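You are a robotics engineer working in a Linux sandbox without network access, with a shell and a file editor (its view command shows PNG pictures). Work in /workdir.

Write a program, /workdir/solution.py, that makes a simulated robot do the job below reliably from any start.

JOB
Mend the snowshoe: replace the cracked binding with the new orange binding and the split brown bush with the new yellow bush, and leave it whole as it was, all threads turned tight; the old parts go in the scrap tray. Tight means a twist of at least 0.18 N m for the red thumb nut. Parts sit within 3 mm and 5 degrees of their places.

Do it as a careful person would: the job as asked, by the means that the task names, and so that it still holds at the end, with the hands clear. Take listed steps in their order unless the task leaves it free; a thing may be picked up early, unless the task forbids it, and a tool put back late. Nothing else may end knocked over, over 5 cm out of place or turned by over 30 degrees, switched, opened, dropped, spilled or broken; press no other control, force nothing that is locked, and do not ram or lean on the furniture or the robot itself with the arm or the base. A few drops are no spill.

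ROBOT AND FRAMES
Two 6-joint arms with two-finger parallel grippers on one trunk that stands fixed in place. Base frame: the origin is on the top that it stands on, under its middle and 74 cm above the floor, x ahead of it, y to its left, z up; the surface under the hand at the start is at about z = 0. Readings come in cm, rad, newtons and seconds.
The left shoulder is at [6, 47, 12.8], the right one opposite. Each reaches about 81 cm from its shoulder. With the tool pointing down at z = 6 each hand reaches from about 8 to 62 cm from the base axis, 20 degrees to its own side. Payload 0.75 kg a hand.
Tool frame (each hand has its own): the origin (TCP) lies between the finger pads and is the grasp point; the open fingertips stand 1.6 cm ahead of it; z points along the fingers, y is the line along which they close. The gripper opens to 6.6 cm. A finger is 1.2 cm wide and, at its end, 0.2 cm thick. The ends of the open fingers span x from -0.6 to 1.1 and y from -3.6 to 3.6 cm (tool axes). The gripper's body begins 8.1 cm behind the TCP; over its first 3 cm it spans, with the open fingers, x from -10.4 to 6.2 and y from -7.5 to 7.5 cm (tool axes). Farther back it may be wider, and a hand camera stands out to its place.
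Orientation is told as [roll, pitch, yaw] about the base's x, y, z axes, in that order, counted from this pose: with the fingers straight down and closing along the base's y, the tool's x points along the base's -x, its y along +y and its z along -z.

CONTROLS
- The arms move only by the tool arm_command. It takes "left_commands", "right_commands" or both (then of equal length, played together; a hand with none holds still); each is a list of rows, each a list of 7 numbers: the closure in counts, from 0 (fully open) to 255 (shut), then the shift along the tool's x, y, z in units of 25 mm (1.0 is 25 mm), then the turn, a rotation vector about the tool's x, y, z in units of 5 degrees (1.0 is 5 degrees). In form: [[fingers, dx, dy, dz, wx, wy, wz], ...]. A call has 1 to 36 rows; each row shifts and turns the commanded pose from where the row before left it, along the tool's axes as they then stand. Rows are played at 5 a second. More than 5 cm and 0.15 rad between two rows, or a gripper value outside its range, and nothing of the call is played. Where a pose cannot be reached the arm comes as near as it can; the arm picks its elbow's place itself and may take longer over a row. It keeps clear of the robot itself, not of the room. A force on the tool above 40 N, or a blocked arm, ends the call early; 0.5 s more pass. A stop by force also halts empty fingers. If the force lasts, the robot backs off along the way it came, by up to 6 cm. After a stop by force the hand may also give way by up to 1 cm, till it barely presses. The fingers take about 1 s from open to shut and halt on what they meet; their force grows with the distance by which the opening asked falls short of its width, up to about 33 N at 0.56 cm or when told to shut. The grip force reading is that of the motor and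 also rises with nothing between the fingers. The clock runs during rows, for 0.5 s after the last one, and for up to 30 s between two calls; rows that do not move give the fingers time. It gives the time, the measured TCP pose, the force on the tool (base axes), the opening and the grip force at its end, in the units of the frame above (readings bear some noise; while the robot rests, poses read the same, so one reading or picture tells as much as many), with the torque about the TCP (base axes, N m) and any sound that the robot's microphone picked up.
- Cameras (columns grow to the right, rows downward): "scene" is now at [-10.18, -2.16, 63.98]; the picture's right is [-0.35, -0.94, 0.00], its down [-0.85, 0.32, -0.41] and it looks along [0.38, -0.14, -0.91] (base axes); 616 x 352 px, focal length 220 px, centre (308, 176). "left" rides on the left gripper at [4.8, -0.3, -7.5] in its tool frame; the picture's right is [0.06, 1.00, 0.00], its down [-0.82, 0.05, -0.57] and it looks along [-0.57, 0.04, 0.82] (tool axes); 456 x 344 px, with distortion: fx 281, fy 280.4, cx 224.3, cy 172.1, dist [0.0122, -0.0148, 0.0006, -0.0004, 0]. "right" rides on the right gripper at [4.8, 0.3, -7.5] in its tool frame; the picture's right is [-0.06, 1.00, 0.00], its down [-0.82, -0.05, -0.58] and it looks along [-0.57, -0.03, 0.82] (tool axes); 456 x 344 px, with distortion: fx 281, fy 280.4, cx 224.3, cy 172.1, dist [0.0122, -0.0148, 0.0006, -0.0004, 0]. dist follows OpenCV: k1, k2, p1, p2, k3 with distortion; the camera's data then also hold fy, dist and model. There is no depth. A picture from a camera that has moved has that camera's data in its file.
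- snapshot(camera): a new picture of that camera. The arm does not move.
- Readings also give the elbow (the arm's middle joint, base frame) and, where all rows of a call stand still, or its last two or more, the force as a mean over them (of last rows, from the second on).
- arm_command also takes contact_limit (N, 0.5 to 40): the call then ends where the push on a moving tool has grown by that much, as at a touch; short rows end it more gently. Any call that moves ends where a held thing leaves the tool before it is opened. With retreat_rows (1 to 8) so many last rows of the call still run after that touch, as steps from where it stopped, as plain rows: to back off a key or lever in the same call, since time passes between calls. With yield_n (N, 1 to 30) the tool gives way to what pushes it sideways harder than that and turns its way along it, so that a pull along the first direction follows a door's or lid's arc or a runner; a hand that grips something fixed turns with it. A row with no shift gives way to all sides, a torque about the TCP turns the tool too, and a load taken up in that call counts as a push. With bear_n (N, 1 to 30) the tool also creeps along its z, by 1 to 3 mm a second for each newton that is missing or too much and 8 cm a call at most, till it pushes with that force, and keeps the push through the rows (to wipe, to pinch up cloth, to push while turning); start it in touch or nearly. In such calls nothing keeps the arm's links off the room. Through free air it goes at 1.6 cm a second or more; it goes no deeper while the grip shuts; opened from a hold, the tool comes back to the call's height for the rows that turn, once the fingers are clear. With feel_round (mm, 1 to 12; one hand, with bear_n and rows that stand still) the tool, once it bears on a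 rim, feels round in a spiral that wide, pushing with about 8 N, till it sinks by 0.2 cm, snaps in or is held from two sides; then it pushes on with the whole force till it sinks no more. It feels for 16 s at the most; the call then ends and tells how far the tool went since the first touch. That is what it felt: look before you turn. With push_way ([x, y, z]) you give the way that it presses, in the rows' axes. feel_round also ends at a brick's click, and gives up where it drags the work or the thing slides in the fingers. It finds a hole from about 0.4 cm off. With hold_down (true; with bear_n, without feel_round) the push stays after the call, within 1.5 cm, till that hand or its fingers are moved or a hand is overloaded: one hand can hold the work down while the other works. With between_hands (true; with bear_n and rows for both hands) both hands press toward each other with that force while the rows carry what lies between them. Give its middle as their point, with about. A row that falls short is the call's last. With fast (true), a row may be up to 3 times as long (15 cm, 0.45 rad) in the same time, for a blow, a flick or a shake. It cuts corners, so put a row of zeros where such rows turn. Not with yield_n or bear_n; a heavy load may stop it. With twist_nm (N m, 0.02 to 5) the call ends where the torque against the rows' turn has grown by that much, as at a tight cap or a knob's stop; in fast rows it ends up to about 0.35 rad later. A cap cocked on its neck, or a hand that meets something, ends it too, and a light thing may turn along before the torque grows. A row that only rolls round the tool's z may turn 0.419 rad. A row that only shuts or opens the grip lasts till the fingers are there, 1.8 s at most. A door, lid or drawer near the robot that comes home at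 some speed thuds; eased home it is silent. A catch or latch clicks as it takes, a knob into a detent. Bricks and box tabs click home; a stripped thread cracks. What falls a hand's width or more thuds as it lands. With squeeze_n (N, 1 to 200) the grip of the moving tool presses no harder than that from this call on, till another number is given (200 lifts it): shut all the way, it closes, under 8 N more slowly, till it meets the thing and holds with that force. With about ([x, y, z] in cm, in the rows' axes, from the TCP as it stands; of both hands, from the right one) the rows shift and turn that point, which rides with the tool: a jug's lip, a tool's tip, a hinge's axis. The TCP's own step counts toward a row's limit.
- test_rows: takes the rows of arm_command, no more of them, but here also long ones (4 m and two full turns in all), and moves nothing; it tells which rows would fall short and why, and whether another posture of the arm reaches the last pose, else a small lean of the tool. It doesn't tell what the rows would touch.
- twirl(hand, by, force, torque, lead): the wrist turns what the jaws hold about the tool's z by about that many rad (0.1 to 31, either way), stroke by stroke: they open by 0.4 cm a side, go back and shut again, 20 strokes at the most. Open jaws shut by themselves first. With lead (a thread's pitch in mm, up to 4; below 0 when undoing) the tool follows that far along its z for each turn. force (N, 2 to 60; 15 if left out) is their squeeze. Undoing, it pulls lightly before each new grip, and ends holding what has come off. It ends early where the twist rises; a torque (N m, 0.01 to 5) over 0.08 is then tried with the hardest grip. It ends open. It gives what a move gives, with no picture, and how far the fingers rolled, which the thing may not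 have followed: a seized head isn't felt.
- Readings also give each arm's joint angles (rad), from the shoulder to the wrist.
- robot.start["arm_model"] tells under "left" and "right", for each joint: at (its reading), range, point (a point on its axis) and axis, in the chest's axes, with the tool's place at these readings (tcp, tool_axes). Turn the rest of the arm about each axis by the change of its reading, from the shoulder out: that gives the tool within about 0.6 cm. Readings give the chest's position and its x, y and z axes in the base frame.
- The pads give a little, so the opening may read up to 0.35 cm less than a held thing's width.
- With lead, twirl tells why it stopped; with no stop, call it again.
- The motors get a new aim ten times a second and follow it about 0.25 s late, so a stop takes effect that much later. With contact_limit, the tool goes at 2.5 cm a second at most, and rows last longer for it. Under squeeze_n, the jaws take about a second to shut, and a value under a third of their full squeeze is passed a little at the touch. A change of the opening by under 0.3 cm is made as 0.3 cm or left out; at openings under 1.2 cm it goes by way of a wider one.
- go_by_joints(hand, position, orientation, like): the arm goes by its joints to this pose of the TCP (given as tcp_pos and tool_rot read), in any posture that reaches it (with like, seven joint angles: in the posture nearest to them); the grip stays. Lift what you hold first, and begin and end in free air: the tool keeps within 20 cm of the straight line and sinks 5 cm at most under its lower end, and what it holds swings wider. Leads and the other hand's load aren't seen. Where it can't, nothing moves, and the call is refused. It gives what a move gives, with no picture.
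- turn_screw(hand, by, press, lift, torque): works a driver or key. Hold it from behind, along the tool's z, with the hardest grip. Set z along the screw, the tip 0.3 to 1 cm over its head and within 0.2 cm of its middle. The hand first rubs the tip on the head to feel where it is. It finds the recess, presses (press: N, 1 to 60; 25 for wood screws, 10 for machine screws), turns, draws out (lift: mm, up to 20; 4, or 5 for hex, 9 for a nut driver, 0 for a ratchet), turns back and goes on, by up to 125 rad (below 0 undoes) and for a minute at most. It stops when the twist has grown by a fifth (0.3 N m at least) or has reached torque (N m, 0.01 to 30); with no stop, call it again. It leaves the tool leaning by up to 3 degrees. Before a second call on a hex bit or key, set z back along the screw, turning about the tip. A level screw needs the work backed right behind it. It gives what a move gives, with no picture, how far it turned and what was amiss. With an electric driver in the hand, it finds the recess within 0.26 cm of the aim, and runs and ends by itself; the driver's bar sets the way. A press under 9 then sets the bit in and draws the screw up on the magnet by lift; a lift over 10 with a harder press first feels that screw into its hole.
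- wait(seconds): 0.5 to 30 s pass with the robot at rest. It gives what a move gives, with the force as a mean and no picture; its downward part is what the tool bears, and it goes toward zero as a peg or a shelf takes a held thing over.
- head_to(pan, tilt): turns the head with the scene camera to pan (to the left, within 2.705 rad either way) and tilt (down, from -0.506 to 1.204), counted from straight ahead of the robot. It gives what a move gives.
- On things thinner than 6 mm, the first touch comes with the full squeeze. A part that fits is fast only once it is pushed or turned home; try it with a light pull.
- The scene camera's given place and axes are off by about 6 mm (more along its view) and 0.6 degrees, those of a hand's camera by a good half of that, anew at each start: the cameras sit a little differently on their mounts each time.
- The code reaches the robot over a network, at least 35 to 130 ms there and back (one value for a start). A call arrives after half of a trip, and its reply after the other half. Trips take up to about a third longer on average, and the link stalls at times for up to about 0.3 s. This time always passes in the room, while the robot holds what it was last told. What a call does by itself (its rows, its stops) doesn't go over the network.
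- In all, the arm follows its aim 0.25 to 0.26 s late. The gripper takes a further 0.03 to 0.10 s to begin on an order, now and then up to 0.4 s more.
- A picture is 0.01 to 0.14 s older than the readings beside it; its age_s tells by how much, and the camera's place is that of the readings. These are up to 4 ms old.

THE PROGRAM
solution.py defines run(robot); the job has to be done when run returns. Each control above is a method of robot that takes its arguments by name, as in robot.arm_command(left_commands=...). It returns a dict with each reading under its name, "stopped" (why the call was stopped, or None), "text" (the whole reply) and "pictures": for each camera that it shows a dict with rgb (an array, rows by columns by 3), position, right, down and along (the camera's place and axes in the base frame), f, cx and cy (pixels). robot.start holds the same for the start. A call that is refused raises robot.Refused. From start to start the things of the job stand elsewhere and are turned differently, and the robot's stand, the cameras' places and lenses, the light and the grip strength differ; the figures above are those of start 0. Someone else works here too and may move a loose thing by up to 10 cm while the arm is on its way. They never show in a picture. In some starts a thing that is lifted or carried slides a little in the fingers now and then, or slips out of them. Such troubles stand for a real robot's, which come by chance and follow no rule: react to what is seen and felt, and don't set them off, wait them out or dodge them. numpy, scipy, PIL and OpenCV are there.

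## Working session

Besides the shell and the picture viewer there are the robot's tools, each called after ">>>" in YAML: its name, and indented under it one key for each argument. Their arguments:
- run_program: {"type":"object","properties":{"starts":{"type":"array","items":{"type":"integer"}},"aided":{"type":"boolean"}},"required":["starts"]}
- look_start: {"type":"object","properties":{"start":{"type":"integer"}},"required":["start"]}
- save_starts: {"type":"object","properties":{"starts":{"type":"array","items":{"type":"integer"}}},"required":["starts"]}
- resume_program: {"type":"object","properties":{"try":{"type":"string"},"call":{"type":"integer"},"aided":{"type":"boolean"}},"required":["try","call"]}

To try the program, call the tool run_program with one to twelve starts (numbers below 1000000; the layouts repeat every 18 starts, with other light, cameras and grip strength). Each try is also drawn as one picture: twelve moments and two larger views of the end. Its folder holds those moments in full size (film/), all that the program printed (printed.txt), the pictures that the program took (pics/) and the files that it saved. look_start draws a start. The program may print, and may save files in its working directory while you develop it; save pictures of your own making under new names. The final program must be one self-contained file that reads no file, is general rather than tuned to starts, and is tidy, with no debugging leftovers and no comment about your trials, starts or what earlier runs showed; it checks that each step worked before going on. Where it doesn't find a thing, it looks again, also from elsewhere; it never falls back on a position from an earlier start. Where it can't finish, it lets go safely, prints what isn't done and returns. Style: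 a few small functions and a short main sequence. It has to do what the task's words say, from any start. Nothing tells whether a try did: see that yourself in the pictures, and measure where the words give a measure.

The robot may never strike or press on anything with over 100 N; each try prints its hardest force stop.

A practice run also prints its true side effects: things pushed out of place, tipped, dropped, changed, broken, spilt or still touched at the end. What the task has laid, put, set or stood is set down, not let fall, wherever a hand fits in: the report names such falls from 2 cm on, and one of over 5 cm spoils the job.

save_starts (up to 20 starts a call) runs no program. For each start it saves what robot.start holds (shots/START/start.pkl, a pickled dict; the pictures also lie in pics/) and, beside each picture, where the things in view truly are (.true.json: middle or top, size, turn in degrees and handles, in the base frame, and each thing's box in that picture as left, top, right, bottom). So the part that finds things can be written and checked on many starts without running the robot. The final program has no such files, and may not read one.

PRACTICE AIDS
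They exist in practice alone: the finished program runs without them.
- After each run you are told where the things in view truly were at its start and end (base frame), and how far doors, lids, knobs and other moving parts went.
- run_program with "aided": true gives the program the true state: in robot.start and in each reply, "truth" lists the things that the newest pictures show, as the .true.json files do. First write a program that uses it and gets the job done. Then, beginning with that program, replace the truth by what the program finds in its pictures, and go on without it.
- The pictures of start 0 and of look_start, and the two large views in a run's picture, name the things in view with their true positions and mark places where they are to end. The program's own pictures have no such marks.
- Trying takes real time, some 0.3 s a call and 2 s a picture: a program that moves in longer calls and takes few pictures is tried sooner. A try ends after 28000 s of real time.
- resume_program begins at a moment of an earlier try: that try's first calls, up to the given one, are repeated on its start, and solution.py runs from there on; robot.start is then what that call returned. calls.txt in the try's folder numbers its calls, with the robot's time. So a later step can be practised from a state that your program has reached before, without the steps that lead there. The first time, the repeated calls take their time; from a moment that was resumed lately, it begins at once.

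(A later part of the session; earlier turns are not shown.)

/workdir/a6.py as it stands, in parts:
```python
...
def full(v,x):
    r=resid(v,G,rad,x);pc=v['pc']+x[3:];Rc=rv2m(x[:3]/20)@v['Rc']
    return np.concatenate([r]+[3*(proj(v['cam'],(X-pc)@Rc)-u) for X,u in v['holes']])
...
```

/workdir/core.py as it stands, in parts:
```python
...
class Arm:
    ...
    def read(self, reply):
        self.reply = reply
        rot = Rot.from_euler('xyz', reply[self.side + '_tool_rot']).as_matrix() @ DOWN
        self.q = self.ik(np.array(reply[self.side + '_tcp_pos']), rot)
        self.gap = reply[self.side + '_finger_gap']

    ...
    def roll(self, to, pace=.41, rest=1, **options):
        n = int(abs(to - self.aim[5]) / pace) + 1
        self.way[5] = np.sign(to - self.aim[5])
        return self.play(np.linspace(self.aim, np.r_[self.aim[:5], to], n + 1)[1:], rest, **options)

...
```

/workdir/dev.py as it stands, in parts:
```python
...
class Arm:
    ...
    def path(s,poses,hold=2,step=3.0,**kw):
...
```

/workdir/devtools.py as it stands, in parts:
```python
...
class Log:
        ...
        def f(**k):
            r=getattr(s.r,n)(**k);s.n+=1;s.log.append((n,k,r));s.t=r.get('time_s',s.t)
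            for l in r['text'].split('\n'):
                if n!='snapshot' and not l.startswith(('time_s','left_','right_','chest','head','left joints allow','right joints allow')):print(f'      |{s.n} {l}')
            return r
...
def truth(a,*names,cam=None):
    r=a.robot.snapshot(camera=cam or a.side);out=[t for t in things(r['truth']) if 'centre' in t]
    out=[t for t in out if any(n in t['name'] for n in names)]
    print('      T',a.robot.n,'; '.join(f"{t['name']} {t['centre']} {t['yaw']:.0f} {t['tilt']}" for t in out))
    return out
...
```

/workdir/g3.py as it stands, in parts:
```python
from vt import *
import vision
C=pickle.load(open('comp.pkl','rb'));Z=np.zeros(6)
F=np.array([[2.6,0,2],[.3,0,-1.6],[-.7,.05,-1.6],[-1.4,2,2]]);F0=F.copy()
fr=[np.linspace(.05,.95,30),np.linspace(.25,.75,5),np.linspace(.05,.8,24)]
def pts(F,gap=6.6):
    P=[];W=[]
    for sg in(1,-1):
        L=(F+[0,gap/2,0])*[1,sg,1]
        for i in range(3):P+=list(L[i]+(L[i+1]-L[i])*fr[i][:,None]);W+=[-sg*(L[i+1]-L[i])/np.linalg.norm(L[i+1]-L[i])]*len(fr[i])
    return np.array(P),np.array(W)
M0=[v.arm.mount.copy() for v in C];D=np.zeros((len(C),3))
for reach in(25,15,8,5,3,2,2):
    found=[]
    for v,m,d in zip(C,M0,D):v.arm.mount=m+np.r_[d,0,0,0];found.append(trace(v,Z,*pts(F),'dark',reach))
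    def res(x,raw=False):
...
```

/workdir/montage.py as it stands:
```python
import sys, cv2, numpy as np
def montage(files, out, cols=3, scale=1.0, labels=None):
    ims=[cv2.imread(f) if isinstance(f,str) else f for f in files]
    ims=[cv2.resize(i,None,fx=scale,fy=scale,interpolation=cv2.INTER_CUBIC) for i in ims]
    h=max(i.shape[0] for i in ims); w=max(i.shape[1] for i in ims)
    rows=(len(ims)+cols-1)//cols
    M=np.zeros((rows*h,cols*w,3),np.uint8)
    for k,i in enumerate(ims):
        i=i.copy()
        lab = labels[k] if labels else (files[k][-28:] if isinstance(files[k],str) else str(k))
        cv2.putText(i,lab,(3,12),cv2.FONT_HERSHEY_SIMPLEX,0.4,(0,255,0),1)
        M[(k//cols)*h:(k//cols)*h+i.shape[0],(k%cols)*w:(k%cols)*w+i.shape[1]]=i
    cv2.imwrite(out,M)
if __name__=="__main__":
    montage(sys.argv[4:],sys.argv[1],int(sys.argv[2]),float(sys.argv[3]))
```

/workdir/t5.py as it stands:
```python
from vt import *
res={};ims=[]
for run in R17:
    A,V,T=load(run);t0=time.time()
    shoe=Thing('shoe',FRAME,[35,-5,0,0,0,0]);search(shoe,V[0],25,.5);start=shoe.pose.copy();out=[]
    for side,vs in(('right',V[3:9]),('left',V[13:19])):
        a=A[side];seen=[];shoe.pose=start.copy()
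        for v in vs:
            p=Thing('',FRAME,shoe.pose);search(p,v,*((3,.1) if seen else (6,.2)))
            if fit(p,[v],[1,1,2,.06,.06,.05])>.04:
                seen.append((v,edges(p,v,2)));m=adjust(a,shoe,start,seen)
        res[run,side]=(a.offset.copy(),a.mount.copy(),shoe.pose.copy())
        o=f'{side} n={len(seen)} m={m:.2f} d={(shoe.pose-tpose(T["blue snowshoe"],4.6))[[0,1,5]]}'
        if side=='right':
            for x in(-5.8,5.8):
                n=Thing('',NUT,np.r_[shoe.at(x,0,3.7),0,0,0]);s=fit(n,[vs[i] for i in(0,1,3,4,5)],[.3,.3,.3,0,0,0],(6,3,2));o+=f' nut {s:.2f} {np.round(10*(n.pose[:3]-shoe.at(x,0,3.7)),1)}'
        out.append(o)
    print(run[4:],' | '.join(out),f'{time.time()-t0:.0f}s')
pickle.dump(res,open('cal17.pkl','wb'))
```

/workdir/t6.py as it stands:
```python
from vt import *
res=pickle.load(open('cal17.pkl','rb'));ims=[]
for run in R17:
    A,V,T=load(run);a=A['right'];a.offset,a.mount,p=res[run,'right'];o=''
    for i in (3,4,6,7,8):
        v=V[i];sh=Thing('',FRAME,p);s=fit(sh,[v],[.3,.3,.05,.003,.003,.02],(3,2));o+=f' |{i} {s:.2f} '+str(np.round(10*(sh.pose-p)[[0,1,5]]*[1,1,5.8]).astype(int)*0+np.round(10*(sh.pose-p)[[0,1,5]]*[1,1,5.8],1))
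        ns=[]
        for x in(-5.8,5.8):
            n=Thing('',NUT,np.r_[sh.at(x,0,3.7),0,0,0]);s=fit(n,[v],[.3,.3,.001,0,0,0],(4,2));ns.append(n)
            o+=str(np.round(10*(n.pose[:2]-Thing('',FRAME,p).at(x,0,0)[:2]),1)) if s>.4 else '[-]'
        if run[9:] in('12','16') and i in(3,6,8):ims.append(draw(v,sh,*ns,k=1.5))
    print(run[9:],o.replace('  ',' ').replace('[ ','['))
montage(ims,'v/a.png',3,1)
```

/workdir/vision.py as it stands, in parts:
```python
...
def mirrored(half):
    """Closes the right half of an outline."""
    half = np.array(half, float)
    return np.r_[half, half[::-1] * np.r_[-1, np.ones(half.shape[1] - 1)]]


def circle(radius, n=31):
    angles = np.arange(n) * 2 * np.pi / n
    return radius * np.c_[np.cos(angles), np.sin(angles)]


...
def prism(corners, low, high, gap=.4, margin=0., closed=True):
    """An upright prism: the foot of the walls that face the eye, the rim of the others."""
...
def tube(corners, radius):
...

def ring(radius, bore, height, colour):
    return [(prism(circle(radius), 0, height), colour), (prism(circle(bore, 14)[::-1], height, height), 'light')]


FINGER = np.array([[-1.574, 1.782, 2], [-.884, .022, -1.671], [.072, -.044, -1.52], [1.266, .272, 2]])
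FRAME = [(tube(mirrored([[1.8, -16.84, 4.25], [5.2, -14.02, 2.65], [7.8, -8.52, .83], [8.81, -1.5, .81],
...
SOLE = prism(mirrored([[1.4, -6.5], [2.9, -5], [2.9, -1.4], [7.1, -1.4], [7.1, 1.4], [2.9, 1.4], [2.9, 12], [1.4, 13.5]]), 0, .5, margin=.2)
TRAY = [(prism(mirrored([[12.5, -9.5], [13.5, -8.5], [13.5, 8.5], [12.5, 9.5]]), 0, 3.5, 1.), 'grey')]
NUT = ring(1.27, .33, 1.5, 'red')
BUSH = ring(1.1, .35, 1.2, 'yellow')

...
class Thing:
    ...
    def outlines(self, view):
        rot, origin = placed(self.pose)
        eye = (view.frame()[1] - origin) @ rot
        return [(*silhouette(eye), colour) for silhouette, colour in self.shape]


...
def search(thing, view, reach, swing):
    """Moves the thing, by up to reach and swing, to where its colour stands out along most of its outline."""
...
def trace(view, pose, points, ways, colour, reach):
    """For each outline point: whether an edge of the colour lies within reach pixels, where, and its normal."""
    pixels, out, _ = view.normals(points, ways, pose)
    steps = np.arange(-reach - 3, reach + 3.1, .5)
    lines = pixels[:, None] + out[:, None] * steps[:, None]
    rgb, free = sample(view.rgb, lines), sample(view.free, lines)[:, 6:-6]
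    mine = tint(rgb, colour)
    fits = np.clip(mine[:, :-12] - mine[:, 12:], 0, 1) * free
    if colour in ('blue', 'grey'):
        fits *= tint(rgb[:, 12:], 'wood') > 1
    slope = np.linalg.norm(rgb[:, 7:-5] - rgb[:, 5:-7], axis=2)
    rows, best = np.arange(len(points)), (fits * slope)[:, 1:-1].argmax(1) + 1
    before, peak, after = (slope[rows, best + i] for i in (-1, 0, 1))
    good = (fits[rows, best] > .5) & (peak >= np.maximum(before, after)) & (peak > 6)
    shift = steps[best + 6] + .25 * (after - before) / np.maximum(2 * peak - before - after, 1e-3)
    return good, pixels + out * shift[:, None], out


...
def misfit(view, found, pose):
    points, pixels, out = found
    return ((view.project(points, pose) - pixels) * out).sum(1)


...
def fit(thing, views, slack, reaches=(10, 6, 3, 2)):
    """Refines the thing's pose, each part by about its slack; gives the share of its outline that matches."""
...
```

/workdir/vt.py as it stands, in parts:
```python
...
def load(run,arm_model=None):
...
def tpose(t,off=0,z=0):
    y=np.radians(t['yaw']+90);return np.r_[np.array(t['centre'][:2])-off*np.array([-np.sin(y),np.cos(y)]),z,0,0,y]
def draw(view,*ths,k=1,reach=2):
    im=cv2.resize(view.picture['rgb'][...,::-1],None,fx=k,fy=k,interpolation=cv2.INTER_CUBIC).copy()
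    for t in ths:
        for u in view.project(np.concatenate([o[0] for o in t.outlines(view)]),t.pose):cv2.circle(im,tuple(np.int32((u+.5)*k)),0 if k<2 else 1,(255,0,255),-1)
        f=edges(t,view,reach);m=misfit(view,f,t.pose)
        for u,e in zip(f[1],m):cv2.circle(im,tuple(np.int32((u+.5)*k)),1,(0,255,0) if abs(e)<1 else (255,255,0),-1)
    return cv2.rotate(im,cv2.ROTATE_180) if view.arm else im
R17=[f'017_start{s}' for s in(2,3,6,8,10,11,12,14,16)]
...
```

View /workdir/v/a.png

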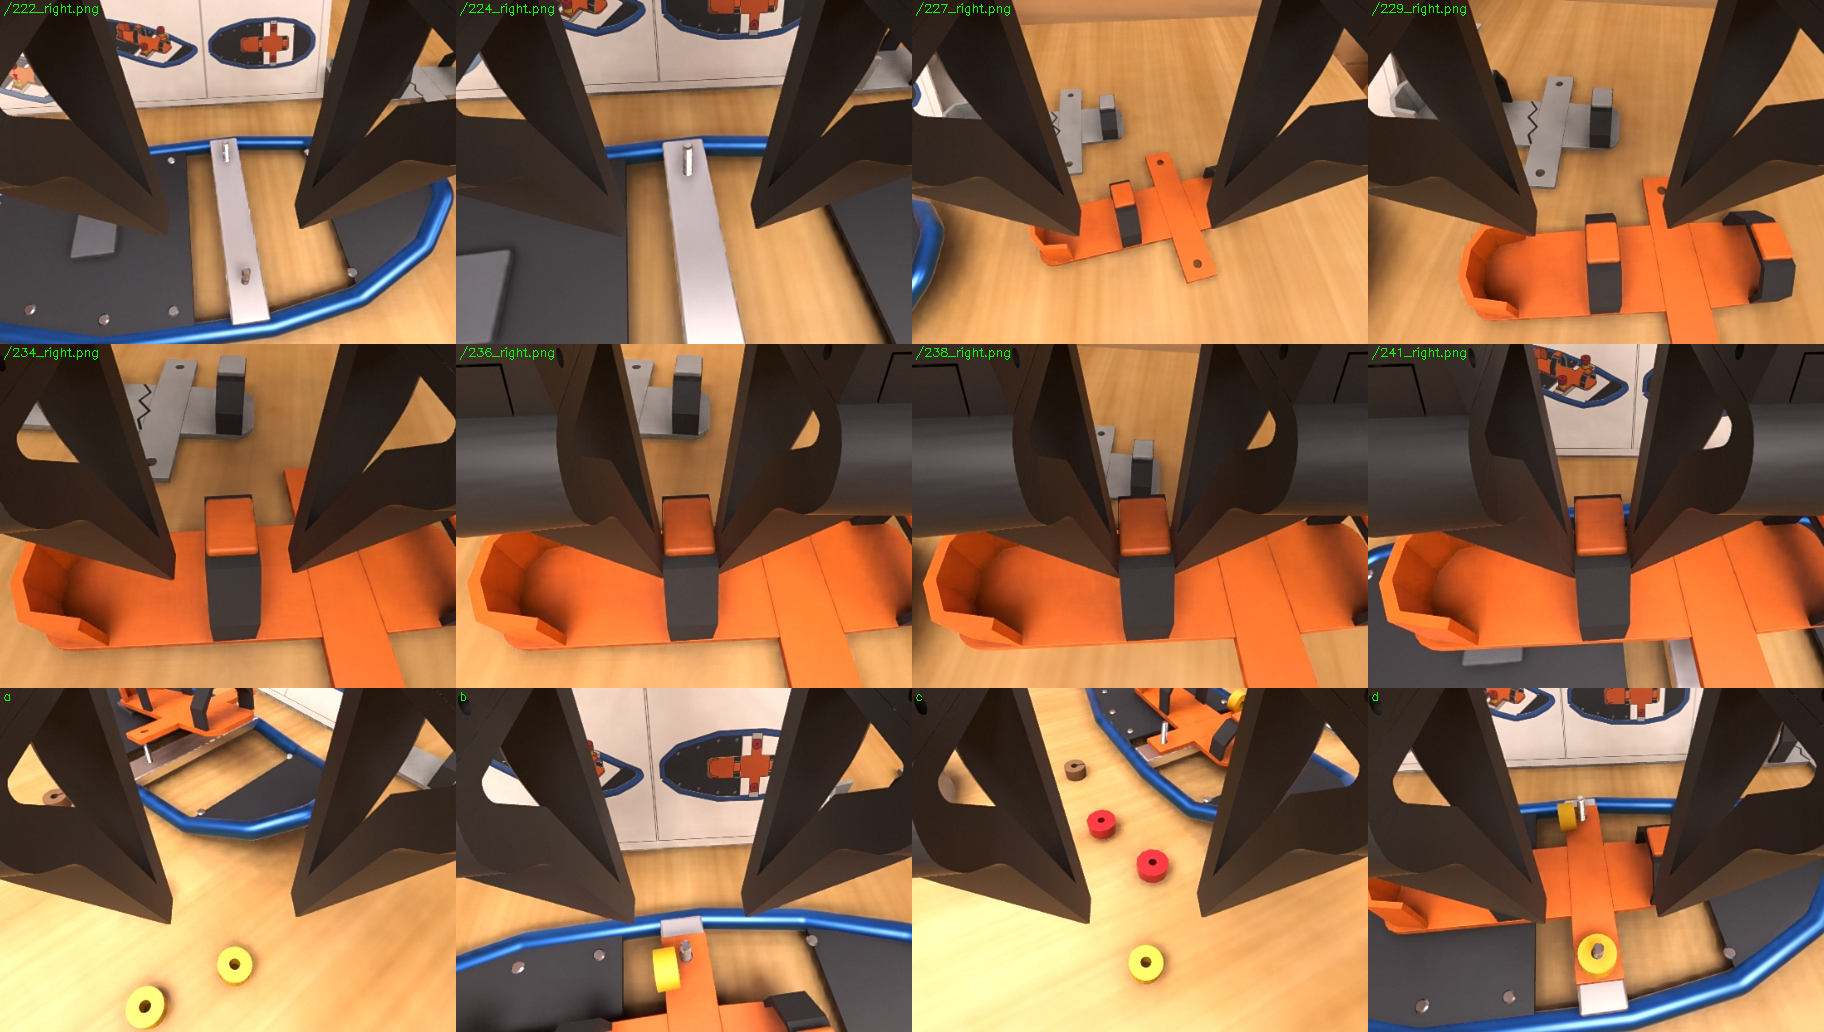

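```bash
cd /workdir && sed -i "s/if colour in ('blue', 'grey'):/if colour in ('blue', 'grey', 'dark'):/" vision.py && cat > geo2.py <<'P'
from vt import *
from scipy.sparse import lil_matrix
res=pickle.load(open('cal17.pkl','rb'))
F=np.array([[1.8, -16.84, 4.25], [5.2, -14.02, 2.65], [7.8, -8.52, .83], [8.81, -1.5, .81],[8.6, 10.5, .79], [5.8, 21.5, .78], [2.2, 26, .78]])
g0=np.r_[F.ravel(),.735, 4,1.2,1.5, -8.5,1.2,1.5, 1.27,.33,3.7,5.2]
gs=np.r_[np.full(21,.1),.05, .3,.3,.3,.3,.3,.3, .05,.05,.2,.02]
def shape(g):
    s=[(tube(mirrored(g[:21].reshape(7,3)),g[21]),'blue')]
    for x0,x1 in((-7.4,-3.4),(3.4,7.4)):
        s.append((prism([[x0,g[22]],[x1,g[22]]],g[23],g[24],.25,closed=False),'dark'))
    for x0,x1 in((6.6,3.4),(-3.4,-6.6)):
        s.append((prism([[x0,g[25]],[x1,g[25]]],g[26],g[27],.25,closed=False),'dark'))
    for x in(-5.8,5.8):
        s+=[(prism(circle(g[28])+[x,0],g[30],g[31]),'red'),(prism(circle(g[29],14)[::-1]+[x,0],g[31],g[31]),'light')]
    return s
views=[]
for run in R17:
    A,V,T=load(run)
    for side,idx in(('right',range(3,9)),('left',range(13,19))):
        a=A[side];a.offset,a.mount,p=res[run,side]
        views+=[(V[i],p.copy(),run,i) for i in idx]
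N=len(views);sl=np.array([.05,.1,.05,.002,.002,.002]);x=np.zeros(len(g0)+6*N);G=len(g0)
def pts(sh,v,p): return [o for o in Thing('',sh,p).outlines(v)]
for reach in(6,3,2,2):
    g=g0+gs*x[:G];sh=shape(g);found=[]
    for k,(v,p,_,_) in enumerate(views):
        pose=p+sl*x[G+6*k:G+6*k+6];os_=pts(sh,v,pose)
        tr=[trace(v,pose,*o,reach) for o in os_];good,pix,out=map(np.concatenate,zip(*tr))
        part=np.concatenate([np.full(len(o[0]),i) for i,o in enumerate(os_)]);found.append((good,pix[good],out[good],part[good]))
    n0=[len(o[0]) for o in os_]
    def jac_res(x):
        g=g0+gs*x[:G];sh=shape(g);P=lambda sh,v,pose,good:np.concatenate([o[0] for o in pts(sh,v,pose)])[good]
        shs=[shape(g+1e-4*np.eye(G)[i]) for i in range(G)]
        H=np.eye(len(x));b=-x.copy();rs=[]
        for k,((v,p,_,_),(good,pix,out,part)) in enumerate(zip(views,found)):
            pose=p+sl*x[G+6*k:G+6*k+6];Q=P(sh,v,pose,good);r=misfit(v,(Q,pix,out),pose);rs.append(r)
            J=[]
            for i,s in enumerate(shs):
                try:J.append((misfit(v,(P(s,v,pose,good),pix,out),pose)-r)/1e-4*gs[i])
                except IndexError:J.append(0*r)
            J+=[(misfit(v,(Q,pix,out),pose+1e-5*np.eye(6)[i])-r)/1e-5*sl[i] for i in range(6)]
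            J=np.array(J).T;J[abs(J)>200]=0;s=.25*reach;w=1/s**2/(1+(r/s)**2)*.3;idx=np.r_[:G,G+6*k:G+6*k+6]
            H[np.ix_(idx,idx)]+=J.T@(w[:,None]*J);b[idx]-=J.T@(w*r)
        return H,b,rs
    for it in range(3):
        H,b,rs=jac_res(x);x+=np.linalg.solve(H,b)
    g=g0+gs*x[:G];r=np.concatenate(rs);part=np.concatenate([f[3] for f in found])
    print(reach,g[21:],[f'{np.median(abs(r[part==i])):.2f}/{(part==i).sum()}' for i in range(9)])
print(g[:21].reshape(7,3).round(2).tolist());print(np.round(g[21:],3).tolist())
P
time python3 geo2.py
```

```text
Traceback (most recent call last):
  File "/workdir/geo2.py", line 46, in <module>
    H,b,rs=jac_res(x);x+=np.linalg.solve(H,b)
           ~~~~~~~^^^
  File "/workdir/geo2.py", line 36, in jac_res
    pose=p+sl*x[G+6*k:G+6*k+6];Q=P(sh,v,pose,good);r=misfit(v,(Q,pix,out),pose);rs.append(r)
                                 ~^^^^^^^^^^^^^^^^
  File "/workdir/geo2.py", line 32, in <lambda>
    g=g0+gs*x[:G];sh=shape(g);P=lambda sh,v,pose,good:np.concatenate([o[0] for o in pts(sh,v,pose)])[good]
                                                      ~~~~~~~~~~~~~~~~~~~~~~~~~~~~~~~~~~~~~~~~~~~~~~^^^^^^
IndexError: boolean index did not match indexed array along axis 0; size of axis is 472 but size of corresponding boolean axis is 468

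real	0m2.326s
user	0m2.182s
sys	0m0.296s
```

```bash
cd /workdir && python3 - <<'P'
s=open('geo2.py').read()
s=s.replace("def shape(g):\n","""import vision
cache={};cnt=[0]
def spread2(corners,gap,margin=0.,closed=True):
    points,ways=[],[]
    for a,b in zip(corners,np.roll(corners,-1,axis=0) if closed else corners[1:]):
        length=np.linalg.norm(b-a);cnt[0]+=1
        n=cache.setdefault(cnt[0],max(round((length-2*margin)/gap),1))
        along=margin+(np.arange(n)+.5)/n*(length-2*margin)
        points+=[a+(b-a)*s/length for s in along];ways+=[(b-a)/length]*n
    return np.array(points),np.array(ways)
vision.spread=spread2
def shape(g):
    cnt[0]=0
""")
open('geo2.py','w').write(s)
P
time python3 geo2.py
```

```text
6 [ 0.74  3.97  0.99  1.23 -8.48  0.94  1.06  1.27  0.31  3.98  5.21] ['0.16/8341', '0.19/917', '0.20/987', '0.42/309', '0.33/302', '0.56/1944', '0.28/887', '0.47/2154', '0.23/899']
3 [ 0.74  3.98  0.93  1.24 -8.54  0.67  1.26  1.27  0.31  4.03  5.21] ['0.14/8237', '0.11/841', '0.15/914', '0.23/293', '0.16/266', '0.38/1965', '0.24/894', '0.38/2156', '0.18/900']
2 [ 0.74  3.98  0.9   1.25 -8.55  0.62  1.3   1.27  0.31  4.06  5.2 ] ['0.12/8226', '0.11/855', '0.13/913', '0.22/301', '0.15/264', '0.26/1947', '0.22/897', '0.34/2081', '0.16/912']
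2 [ 0.74  3.98  0.91  1.24 -8.55  0.64  1.3   1.27  0.31  4.07  5.2 ] ['0.12/8222', '0.11/846', '0.13/912', '0.25/285', '0.14/261', '0.25/1947', '0.21/887', '0.32/2035', '0.16/906']
[[1.79, -16.82, 4.28], [5.2, -14.01, 2.67], [7.79, -8.56, 0.85], [8.81, -1.49, 0.81], [8.59, 10.47, 0.8], [5.8, 21.47, 0.77], [2.2, 25.97, 0.77]]
[0.742, 3.978, 0.908, 1.245, -8.547, 0.64, 1.297, 1.272, 0.309, 4.075, 5.203]
real	0m14.654s
user	0m14.540s
sys	0m0.268s
```

```bash
cd /workdir && python3 - <<'P'
s=open('vision.py').read()
a=s.index('def ring(');b=s.index('FINGER = ')
s=s[:a]+'''def ledge(a, b, low, high):
    return prism([a, b], low, high, .25, closed=False)


def ring(radius, low, high, bore, colour):
    return [(prism(circle(radius), low, high), colour), (prism(circle(bore, 14)[::-1], high, high), 'light')]


'''+s[b:]
a=s.index('FRAME = ');b=s.index('SOLE = ')
s=s[:a]+'''SHOE = [(tube(mirrored([[1.79, -16.82, 4.28], [5.2, -14.01, 2.67], [7.79, -8.56, .85], [8.81, -1.49, .81],
                        [8.59, 10.47, .8], [5.8, 21.47, .77], [2.2, 25.97, .77]]), .742), 'blue'),
        *[(ledge([x, 3.98], [x + 4, 3.98], .91, 1.24), 'dark') for x in (-7.4, 3.4)],
        *[(ledge([x, -8.55], [x - 3.2, -8.55], .64, 1.3), 'dark') for x in (-3.4, 6.6)]]
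'''+s[b:]
s=s.replace("NUT = ring(1.27, .33, 1.5, 'red')","NUT = ring(1.27, .37, 1.5, .31, 'red')").replace("BUSH = ring(1.1, .35, 1.2, 'yellow')","BUSH = ring(1.1, 0, 1.2, .35, 'yellow')")
open('vision.py','w').write(s)
P
sed -i 's/FRAME/SHOE/g' t5.py t6.py; python3 t5.py; python3 t6.py; python3 - <<'P'
import cv2,sys
sys.path.insert(0,'/workdir')
from montage import montage
def g(f,box,k):
    im=cv2.rotate(cv2.imread('/workdir/runs/'+f+'.png'),cv2.ROTATE_180);x,y,w,h=box;return cv2.resize(im[y:y+h,x:x+w],None,fx=k,fy=k,interpolation=cv2.INTER_CUBIC)
montage([g('013_start4/pics/335_right',(140,60,150,130),4),g('013_start4/pics/243_left',(270,70,120,100),5),g('013_start4/pics/241_right',(160,130,150,130),4)],'/workdir/v/a.png',3,1)
P
```

```text
start2 right n=6 m=0.23 d=[-0.7  -0.33 -0.01] nut 0.80 [0.  0.1 0.5] nut 0.75 [ 0.2 -0.   0.2] | left n=6 m=0.22 d=[0.08 0.17 0.01] 2s
start3 right n=6 m=0.22 d=[-0.23  0.44  0.02] nut 0.80 [ 0.  -0.   0.3] nut 0.78 [ 0.4 -0.3 -0.3] | left n=6 m=0.16 d=[-0.11 -0.03 -0.01] 2s
start6 right n=6 m=0.20 d=[0.47 0.56 0.02] nut 0.85 [-0.2 -0.   0.4] nut 0.67 [-0.2 -0.1  0.4] | left n=6 m=0.20 d=[-0.13 -0.23 -0.01] 2s
start8 right n=6 m=0.19 d=[0.44 0.81 0.01] nut 0.90 [-0.3  0.1  0.4] nut 0.53 [-0.5 -0.   0.8] | left n=6 m=0.20 d=[-0.02 -0.32 -0.01] 2s
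start10 right n=6 m=0.19 d=[-0.24 -0.25  0.  ] nut 0.58 [ 0.1  0.  -0.2] nut 0.76 [ 0.6 -0.  -0.7] | left n=6 m=0.19 d=[0.   0.29 0.  ] 2s
start11 right n=6 m=0.16 d=[ 0.35 -0.22 -0.01] nut 0.88 [0.  0.  0.4] nut 0.69 [-0.2 -0.   0.5] | left n=6 m=0.12 d=[-0.52 -0.58 -0.02] 2s
start12 right n=6 m=0.24 d=[ 0.62 -0.42 -0.  ] nut 0.68 [0.3 0.2 0.5] nut 0.76 [ 0.7 -0.3 -0.4] | left n=6 m=0.20 d=[-0.36 -0.24 -0.01] 2s
start14 right n=6 m=0.21 d=[ 0.01 -0.3  -0.01] nut 0.69 [-0.2  0.2 -0.1] nut 0.82 [-0.1  0.1  0.1] | left n=6 m=0.13 d=[0.32 0.13 0.  ] 2s
start16 right n=6 m=0.25 d=[ 0.06 -0.67 -0.01] nut 0.74 [0.2 0.1 0.2] nut 0.77 [ 0.4 -0.2 -0.4] | left n=6 m=0.17 d=[0.35 0.76 0.01] 2s
2  |3 0.28 [-0.1 -0.2 0. ][0.3 0.1][0.4 -0.3] |4 0.30 [0.1 0.1 0.2][-0.7 -0.1][0. -0.4] |6 0.40 [-0.1 -0.1 -0.1][-0.1 0.7][0.2 0. ] |7 0.14 [-0.6 -0.1 -0.1][-0.2 0.3][0.3 0.1] |8 0.30 [-0.1 -0.1 -0.1][0.2 0.1][-]
3  |3 0.24 [0. -0.5 0. ][0.1 -0.1][0. -0.4] |4 0.29 [0. 0.1 0. ][-0.4 -0.1][0.1 -0.2] |6 0.40 [0. 0. 0.][0.1 -0. ][0.2 -0.3] |7 0.20 [-0.2 -0.6 -0.1][0.1 -0.2][0.6 -0.2] |8 0.26 [-0.2 0.  0. ][-0. 0.][-]
6  |3 0.28 [-0.1 -0.1 -0.1][-0.2 -0.1][-0.1 -0.3] |4 0.26 [0. 0.1 0. ][-0.6 0.1][-0.3 -0.3] |6 0.39 [-0.1 0.1 -0.1][0.2 0.2][0.2 -0.1] |7 0.12 [-0.5 -0.1 0. ][-1.  0.1][-0.4 0. ] |8 0.29 [-0.2 -0.2 -0.1][-0. -0.2][-]
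8  |3 0.36 [-0.1 0.1 0. ][-0.2 0.2][-0.2 0. ] |4 0.27 [0.1 -0.2 0.1][-0.5 -0. ][-0.2 -0.4] |6 0.36 [-0.1 0.2 -0.1][-0.3 0.5][-0.2 0.3] |7 0.12 [-0.5 0.1 0. ][-0.6 0.3][-] |8 0.31 [-0.1 -0.1 0. ][-0.3 -0.1][-]
10  |3 0.22 [-0.2 -0.2 0. ][-][-0.2 0.1] |4 0.24 [0. -0.2 0.1][-][-0.2 0. ] |6 0.41 [-0.1 -0.1 0. ][0. 0.1][0.1 -0.6] |7 0.19 [-0.1 -0.2 -0.1][0.3 0. ][0.9 0.1] |8 0.28 [-0.1 -0.3 -0.1][-0.1 -0.3][-]
11  |3 0.29 [0.2 -0.2 0. ][0.2 -0. ][0.2 -0.1] |4 0.28 [0. 0. 0.][-0.3 0. ][-0.2 -0.1] |6 0.40 [-0.2 0.2 -0.1][-0.3 0.4][-0.1 0.1] |7 0.13 [-0.6 0.  0. ][-1. -0.][-0.5 -0.1] |8 0.33 [0. -0.1 -0.1][0.1 -0. ][-]
12  |3 0.24 [-0.2 -0.2 0. ][-][0.1 -0.3] |4 0.29 [-0.2 -0.1 0.2][-0.4 -0.3][-0.1 -0.1] |6 0.41 [0.1 -0.1 0. ][0.9 0.2][0.8 -0.5] |7 0.15 [-0.2 -0.3 -0.1][-0.2 -0.1][0.8 -0.2] |8 0.28 [-0.1 0.7 0. ][0.3 0.5][-]
14  |3 0.26 [-0.1 0.1 -0.1][-][-0.2 0.1] |4 0.28 [0.  0. -0.1][-0.2 0.5][-0.3 -0.2] |6 0.39 [0. 0.2 0. ][-0.  0.2][0. -0.1] |7 0.19 [0. 0.4 0. ][-0.5 0.6][-0.1 0.6] |8 0.28 [-0.3 -0.2 0. ][-0.3 -0.2][-0.5 -0.3]
16  |3 0.25 [0.1 -0.2 -0.1][-][0.2 -0.2] |4 0.32 [0. 0.2 0.2][-0.4 -0.1][0. 0.] |6 0.39 [0. -0.1 -0.1][0.3 0.1][0.5 -0.5] |7 0.14 [-0.1 -0.1 -0.1][-0.2 -0.1][0.5 -0.2] |8 0.28 [-0.2 0.1 -0.1][0.1 0.1][-]
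```

View /workdir/v/a.png

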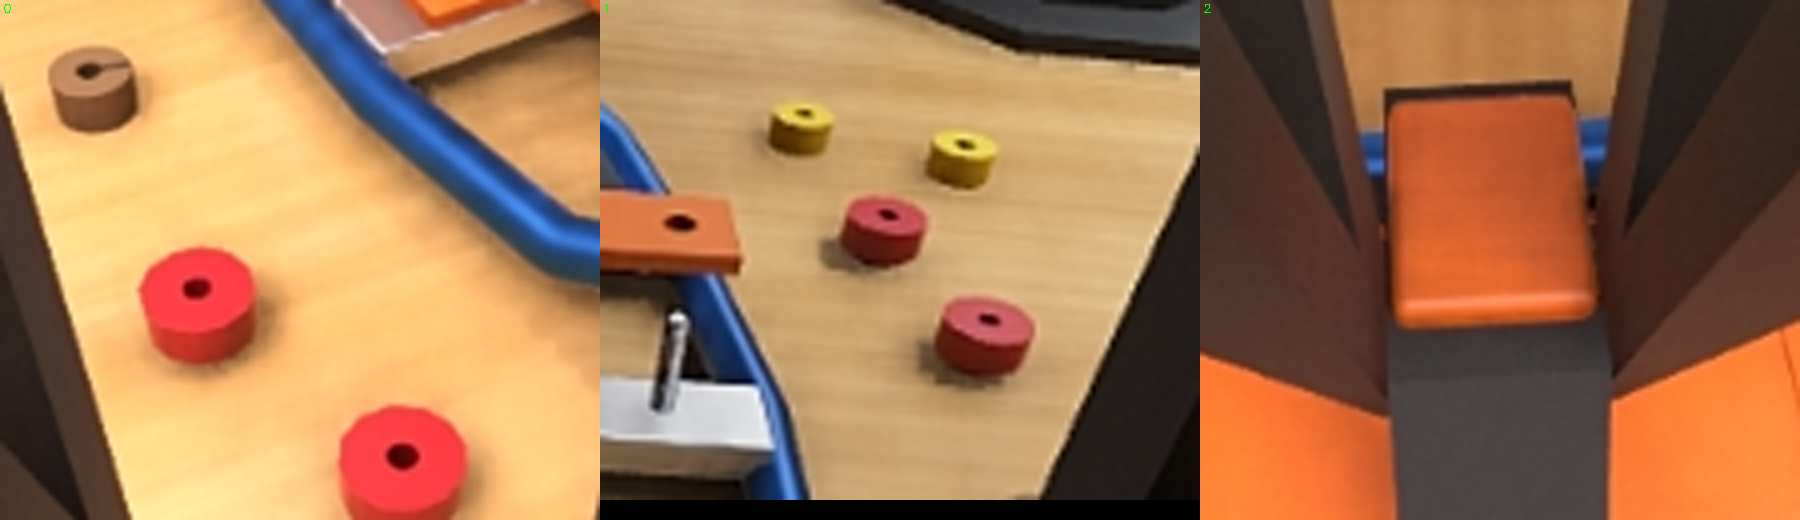

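```bash
cd /workdir && cat > geo3.py <<'P'
from vt import *
import vision
res=pickle.load(open('cal17.pkl','rb'))
names='earx eary th w-5 w-1 w1 w9 toe bx by0 by1 bz0 bz1 tx ty0 ty1 tz0 tz1'.split()
g0=np.array([7.1,1.4,.5,2.9,2.9,2.9,2.75,-6.5, 1.1,4.3,6.1,5.,5.4, 1.1,-5.6,-3.9,3.4,3.8])
gs=np.array([.02,.1,.05,.1,.1,.1,.2,.2, .2,.2,.2,.2,.05, .2,.2,.2,.5,.5])
cache={};cnt=[0]
def spread2(corners,gap,margin=0.,closed=True):
    points,ways=[],[]
    for a,b in zip(corners,np.roll(corners,-1,axis=0) if closed else corners[1:]):
        length=np.linalg.norm(b-a);cnt[0]+=1
        n=cache.setdefault(cnt[0],max(round((length-2*margin)/gap),1))
        along=margin+(np.arange(n)+.5)/n*(length-2*margin)
        points+=[a+(b-a)*s/length for s in along];ways+=[(b-a)/length]*n
    return np.array(points),np.array(ways)
vision.spread=spread2
def shape(g):
    cnt[0]=0
    c=mirrored([[1.,g[7]],[g[3],-4.6],[g[4],-g[1]],[g[0],-g[1]],[g[0],g[1]],[g[5],g[1]],[g[6],9.5]])
    s=[(prism(c[1:7],0,g[2],.3,.2,False),'orange'),(prism(c[7:13],0,g[2],.3,.2,False),'orange'),(prism(c[[13,0]],0,g[2],.3,0,False),'orange')]
    s+=[(prism(mirrored([[g[8],g[9]],[g[8],g[10]]]),g[11],g[12],.2,.2),'orange'),(prism(mirrored([[g[13],g[14]],[g[13],g[15]]]),g[16],g[17],.2,.2),'orange')]
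    return s
views=[]
for run in R17:
    A,V,T=load(run);a=A['right'];a.offset,a.mount,p=res[run,'right']
    for i in(11,12):
        t=Thing('',[(SOLE,'orange')],tpose(T['orange binding'],3.5));search(t,V[i],2,.1);fit(t,[V[i]],[.5,.5,.5,.02,.02,.05]);views.append((V[i],t.pose.copy()))
st=pickle.load(open('runs/011_start4/log.pkl','rb'))[0][2]
A,V,T=load('012_start4',st);A['right'].offset=np.array([36,7,-19,-77,2,-56])*1e-3
for v in V[-6:]:
    t=v.truth['orange binding'][0];t=Thing('',[(SOLE,'orange')],tpose(t,3.5,t['centre'][2]-2.7));search(t,v,1.2,.06);fit(t,[v],[.5,.5,.5,.02,.02,.05]);views.append((v,t.pose.copy()))
N=len(views);sl=np.array([.3,.3,.3,.01,.01,.02]);x=np.zeros(len(g0)+6*N);G=len(g0)
def pts(sh,v,p): return [o for o in Thing('',sh,p).outlines(v)]
for reach in(10,6,4,3,2,2):
    g=g0+gs*x[:G];sh=shape(g);found=[]
    for k,(v,p) in enumerate(views):
        pose=p+sl*x[G+6*k:G+6*k+6];os_=pts(sh,v,pose)
        tr=[trace(v,pose,*o,reach) for o in os_];good,pix,out=map(np.concatenate,zip(*tr))
        part=np.concatenate([np.full(len(o[0]),i) for i,o in enumerate(os_)]);found.append((good,pix[good],out[good],part[good]))
    def jac_res(x):
        g=g0+gs*x[:G];sh=shape(g);P=lambda sh,v,pose,good:np.concatenate([o[0] for o in pts(sh,v,pose)])[good]
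        shs=[shape(g+1e-4*np.eye(G)[i]) for i in range(G)]
        H=np.eye(len(x));b=-x.copy();rs=[]
        for k,((v,p),(good,pix,out,part)) in enumerate(zip(views,found)):
            pose=p+sl*x[G+6*k:G+6*k+6];Q=P(sh,v,pose,good);r=misfit(v,(Q,pix,out),pose);rs.append(r)
            J=[(misfit(v,(P(s,v,pose,good),pix,out),pose)-r)/1e-4*gs[i] for i,s in enumerate(shs)]
            J+=[(misfit(v,(Q,pix,out),pose+1e-5*np.eye(6)[i])-r)/1e-5*sl[i] for i in range(6)]
            J=np.array(J).T;J[abs(J)>200]=0;s=.25*reach;w=1/s**2/(1+(r/s)**2)*.5;idx=np.r_[:G,G+6*k:G+6*k+6]
            H[np.ix_(idx,idx)]+=J.T@(w[:,None]*J);b[idx]-=J.T@(w*r)
        return H,b,rs
    for it in range(3):
        H,b,rs=jac_res(x);x+=np.linalg.solve(H,b)
    g=g0+gs*x[:G];r=np.concatenate(rs);part=np.concatenate([f[3] for f in found])
print(dict(zip(names,g.round(3).tolist())),[f'{np.median(abs(r[part==i])):.2f}/{(part==i).sum()}' for i in range(5)])
montage([draw(views[k][0],Thing('',shape(g),views[k][1]+sl*x[G+6*k:G+6*k+6]),k=1.5) for k in(0,3,8,19,21,23)],'v/a.png',3,1)
P
python3 geo3.py
```

```text
{'earx': 7.145, 'eary': 1.355, 'th': 0.417, 'w-5': 2.805, 'w-1': 2.9, 'w1': 2.913, 'w9': 2.777, 'toe': -6.523, 'bx': 1.071, 'by0': 4.307, 'by1': 6.005, 'bz0': 5.136, 'bz1': 5.456, 'tx': 1.113, 'ty0': -5.66, 'ty1': -3.869, 'tz0': 3.8, 'tz1': 3.866} ['0.21/894', '0.22/1107', '0.09/3', '0.16/318', '0.15/289']
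```

View /workdir/v/a.png

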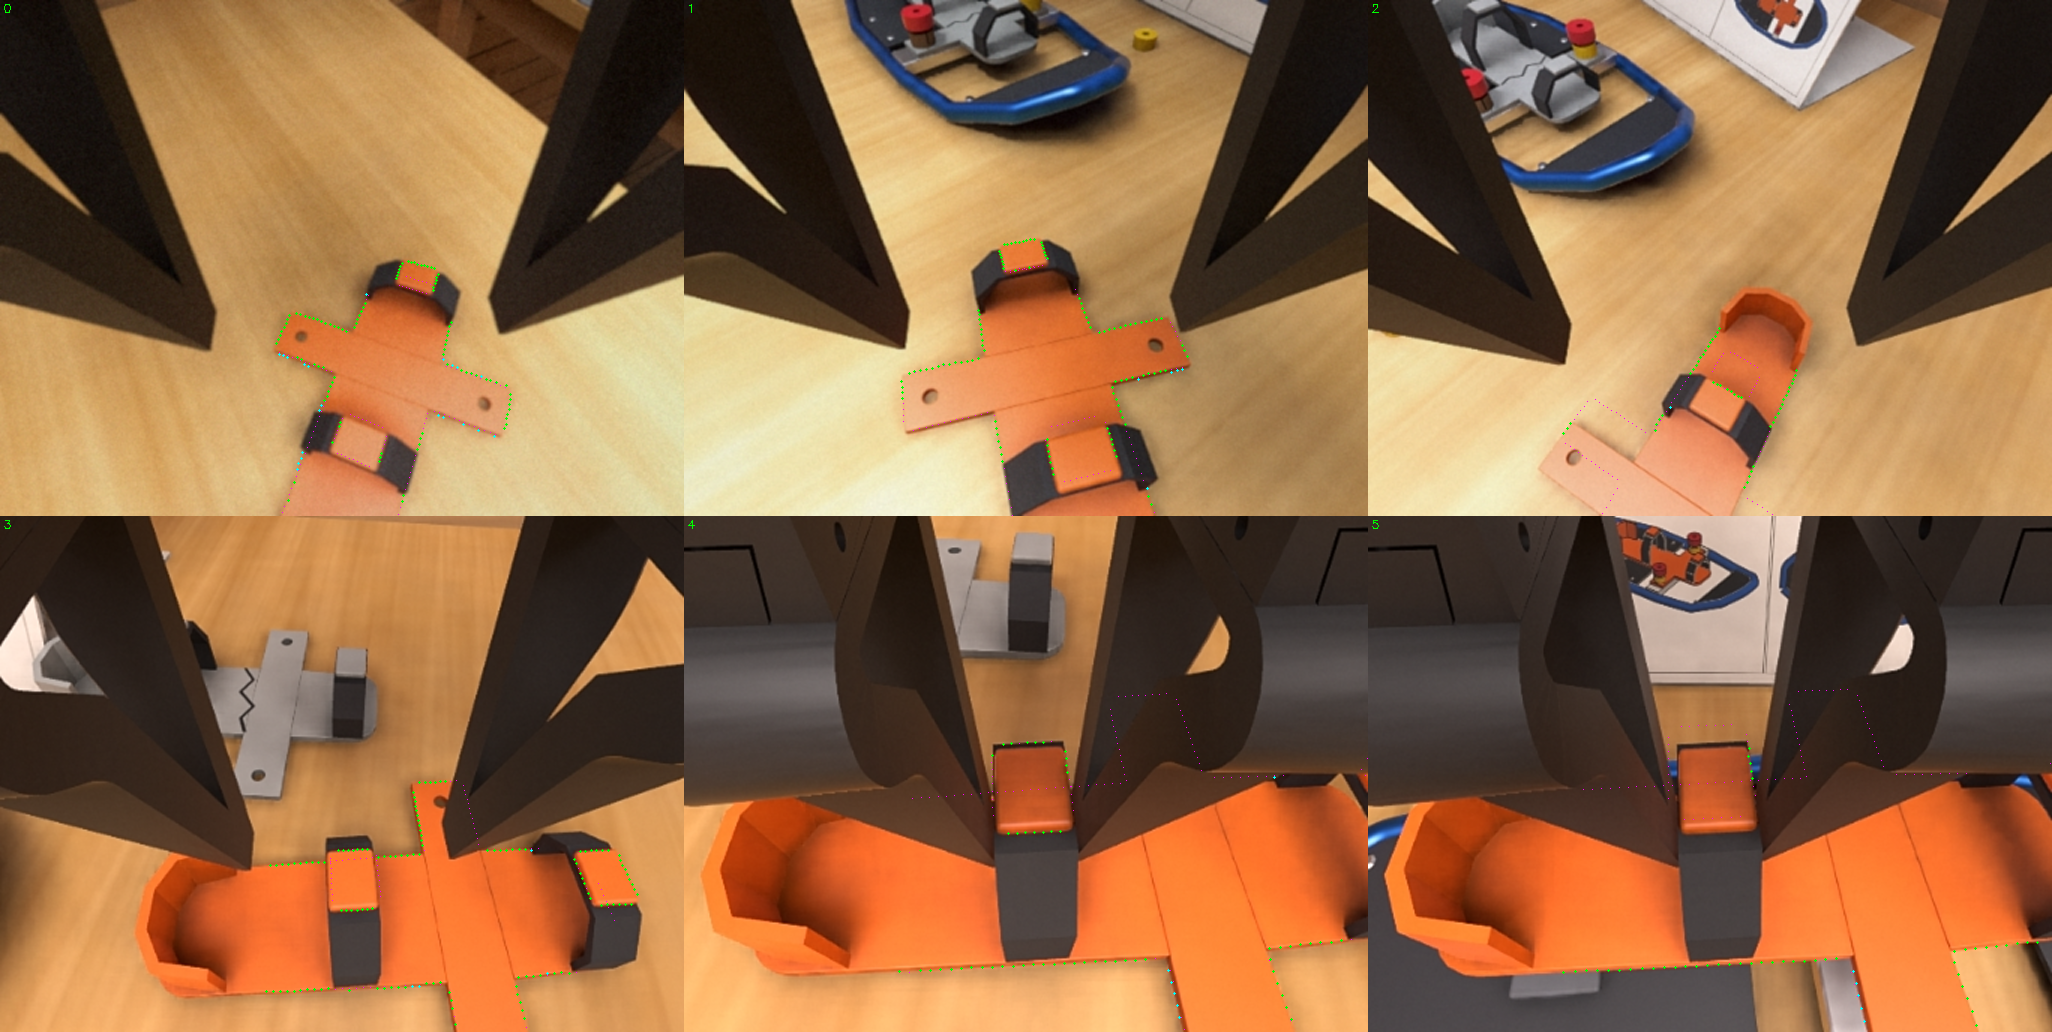

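```bash
cd /workdir && python3 - <<'P'
import cv2,sys,numpy as np
from montage import montage
def g(f,box,k):
    im=cv2.rotate(cv2.imread('/workdir/runs/'+f+'.png'),cv2.ROTATE_180);x,y,w,h=box;return cv2.resize(im[y:y+h,x:x+w],None,fx=k,fy=k,interpolation=cv2.INTER_CUBIC)
montage([g('012_start4/pics/236_right',(250,244,200,100),4),g('012_start4/pics/241_right',(250,244,200,100),4),g('012_start4/pics/229_right',(250,160,200,100),4),g('012_start4/pics/238_right',(0,224,200,100),4)],'/workdir/v/a.png',2,1)
for f in('236','238','241'):
    im=cv2.rotate(cv2.imread(f'runs/012_start4/pics/{f}_right.png'),cv2.ROTATE_180)[...,::-1]
    print(f,[tuple(map(int,p)) for p in im[325,322:338]])
P
```

```text
236 [(215, 155, 98), (204, 147, 92), (198, 142, 89), (194, 139, 87), (190, 135, 86), (187, 127, 81), (174, 103, 60), (157, 71, 30), (164, 64, 19), (190, 77, 23), (248, 129, 63), (255, 144, 71), (255, 142, 65), (255, 143, 65), (255, 144, 66), (255, 144, 66)]
238 [(228, 162, 95), (226, 160, 95), (224, 159, 94), (223, 158, 93), (224, 159, 95), (227, 154, 93), (211, 124, 66), (189, 84, 30), (196, 79, 24), (209, 83, 24), (248, 118, 53), (255, 129, 61), (255, 129, 60), (255, 129, 58), (255, 130, 59), (255, 130, 59)]
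241 [(181, 163, 161), (179, 162, 160), (179, 163, 161), (181, 163, 162), (184, 164, 162), (190, 160, 156), (176, 125, 114), (145, 69, 47), (155, 58, 24), (176, 64, 16), (241, 122, 61), (255, 144, 75), (255, 146, 77), (255, 146, 77), (255, 146, 77), (255, 146, 77)]
```

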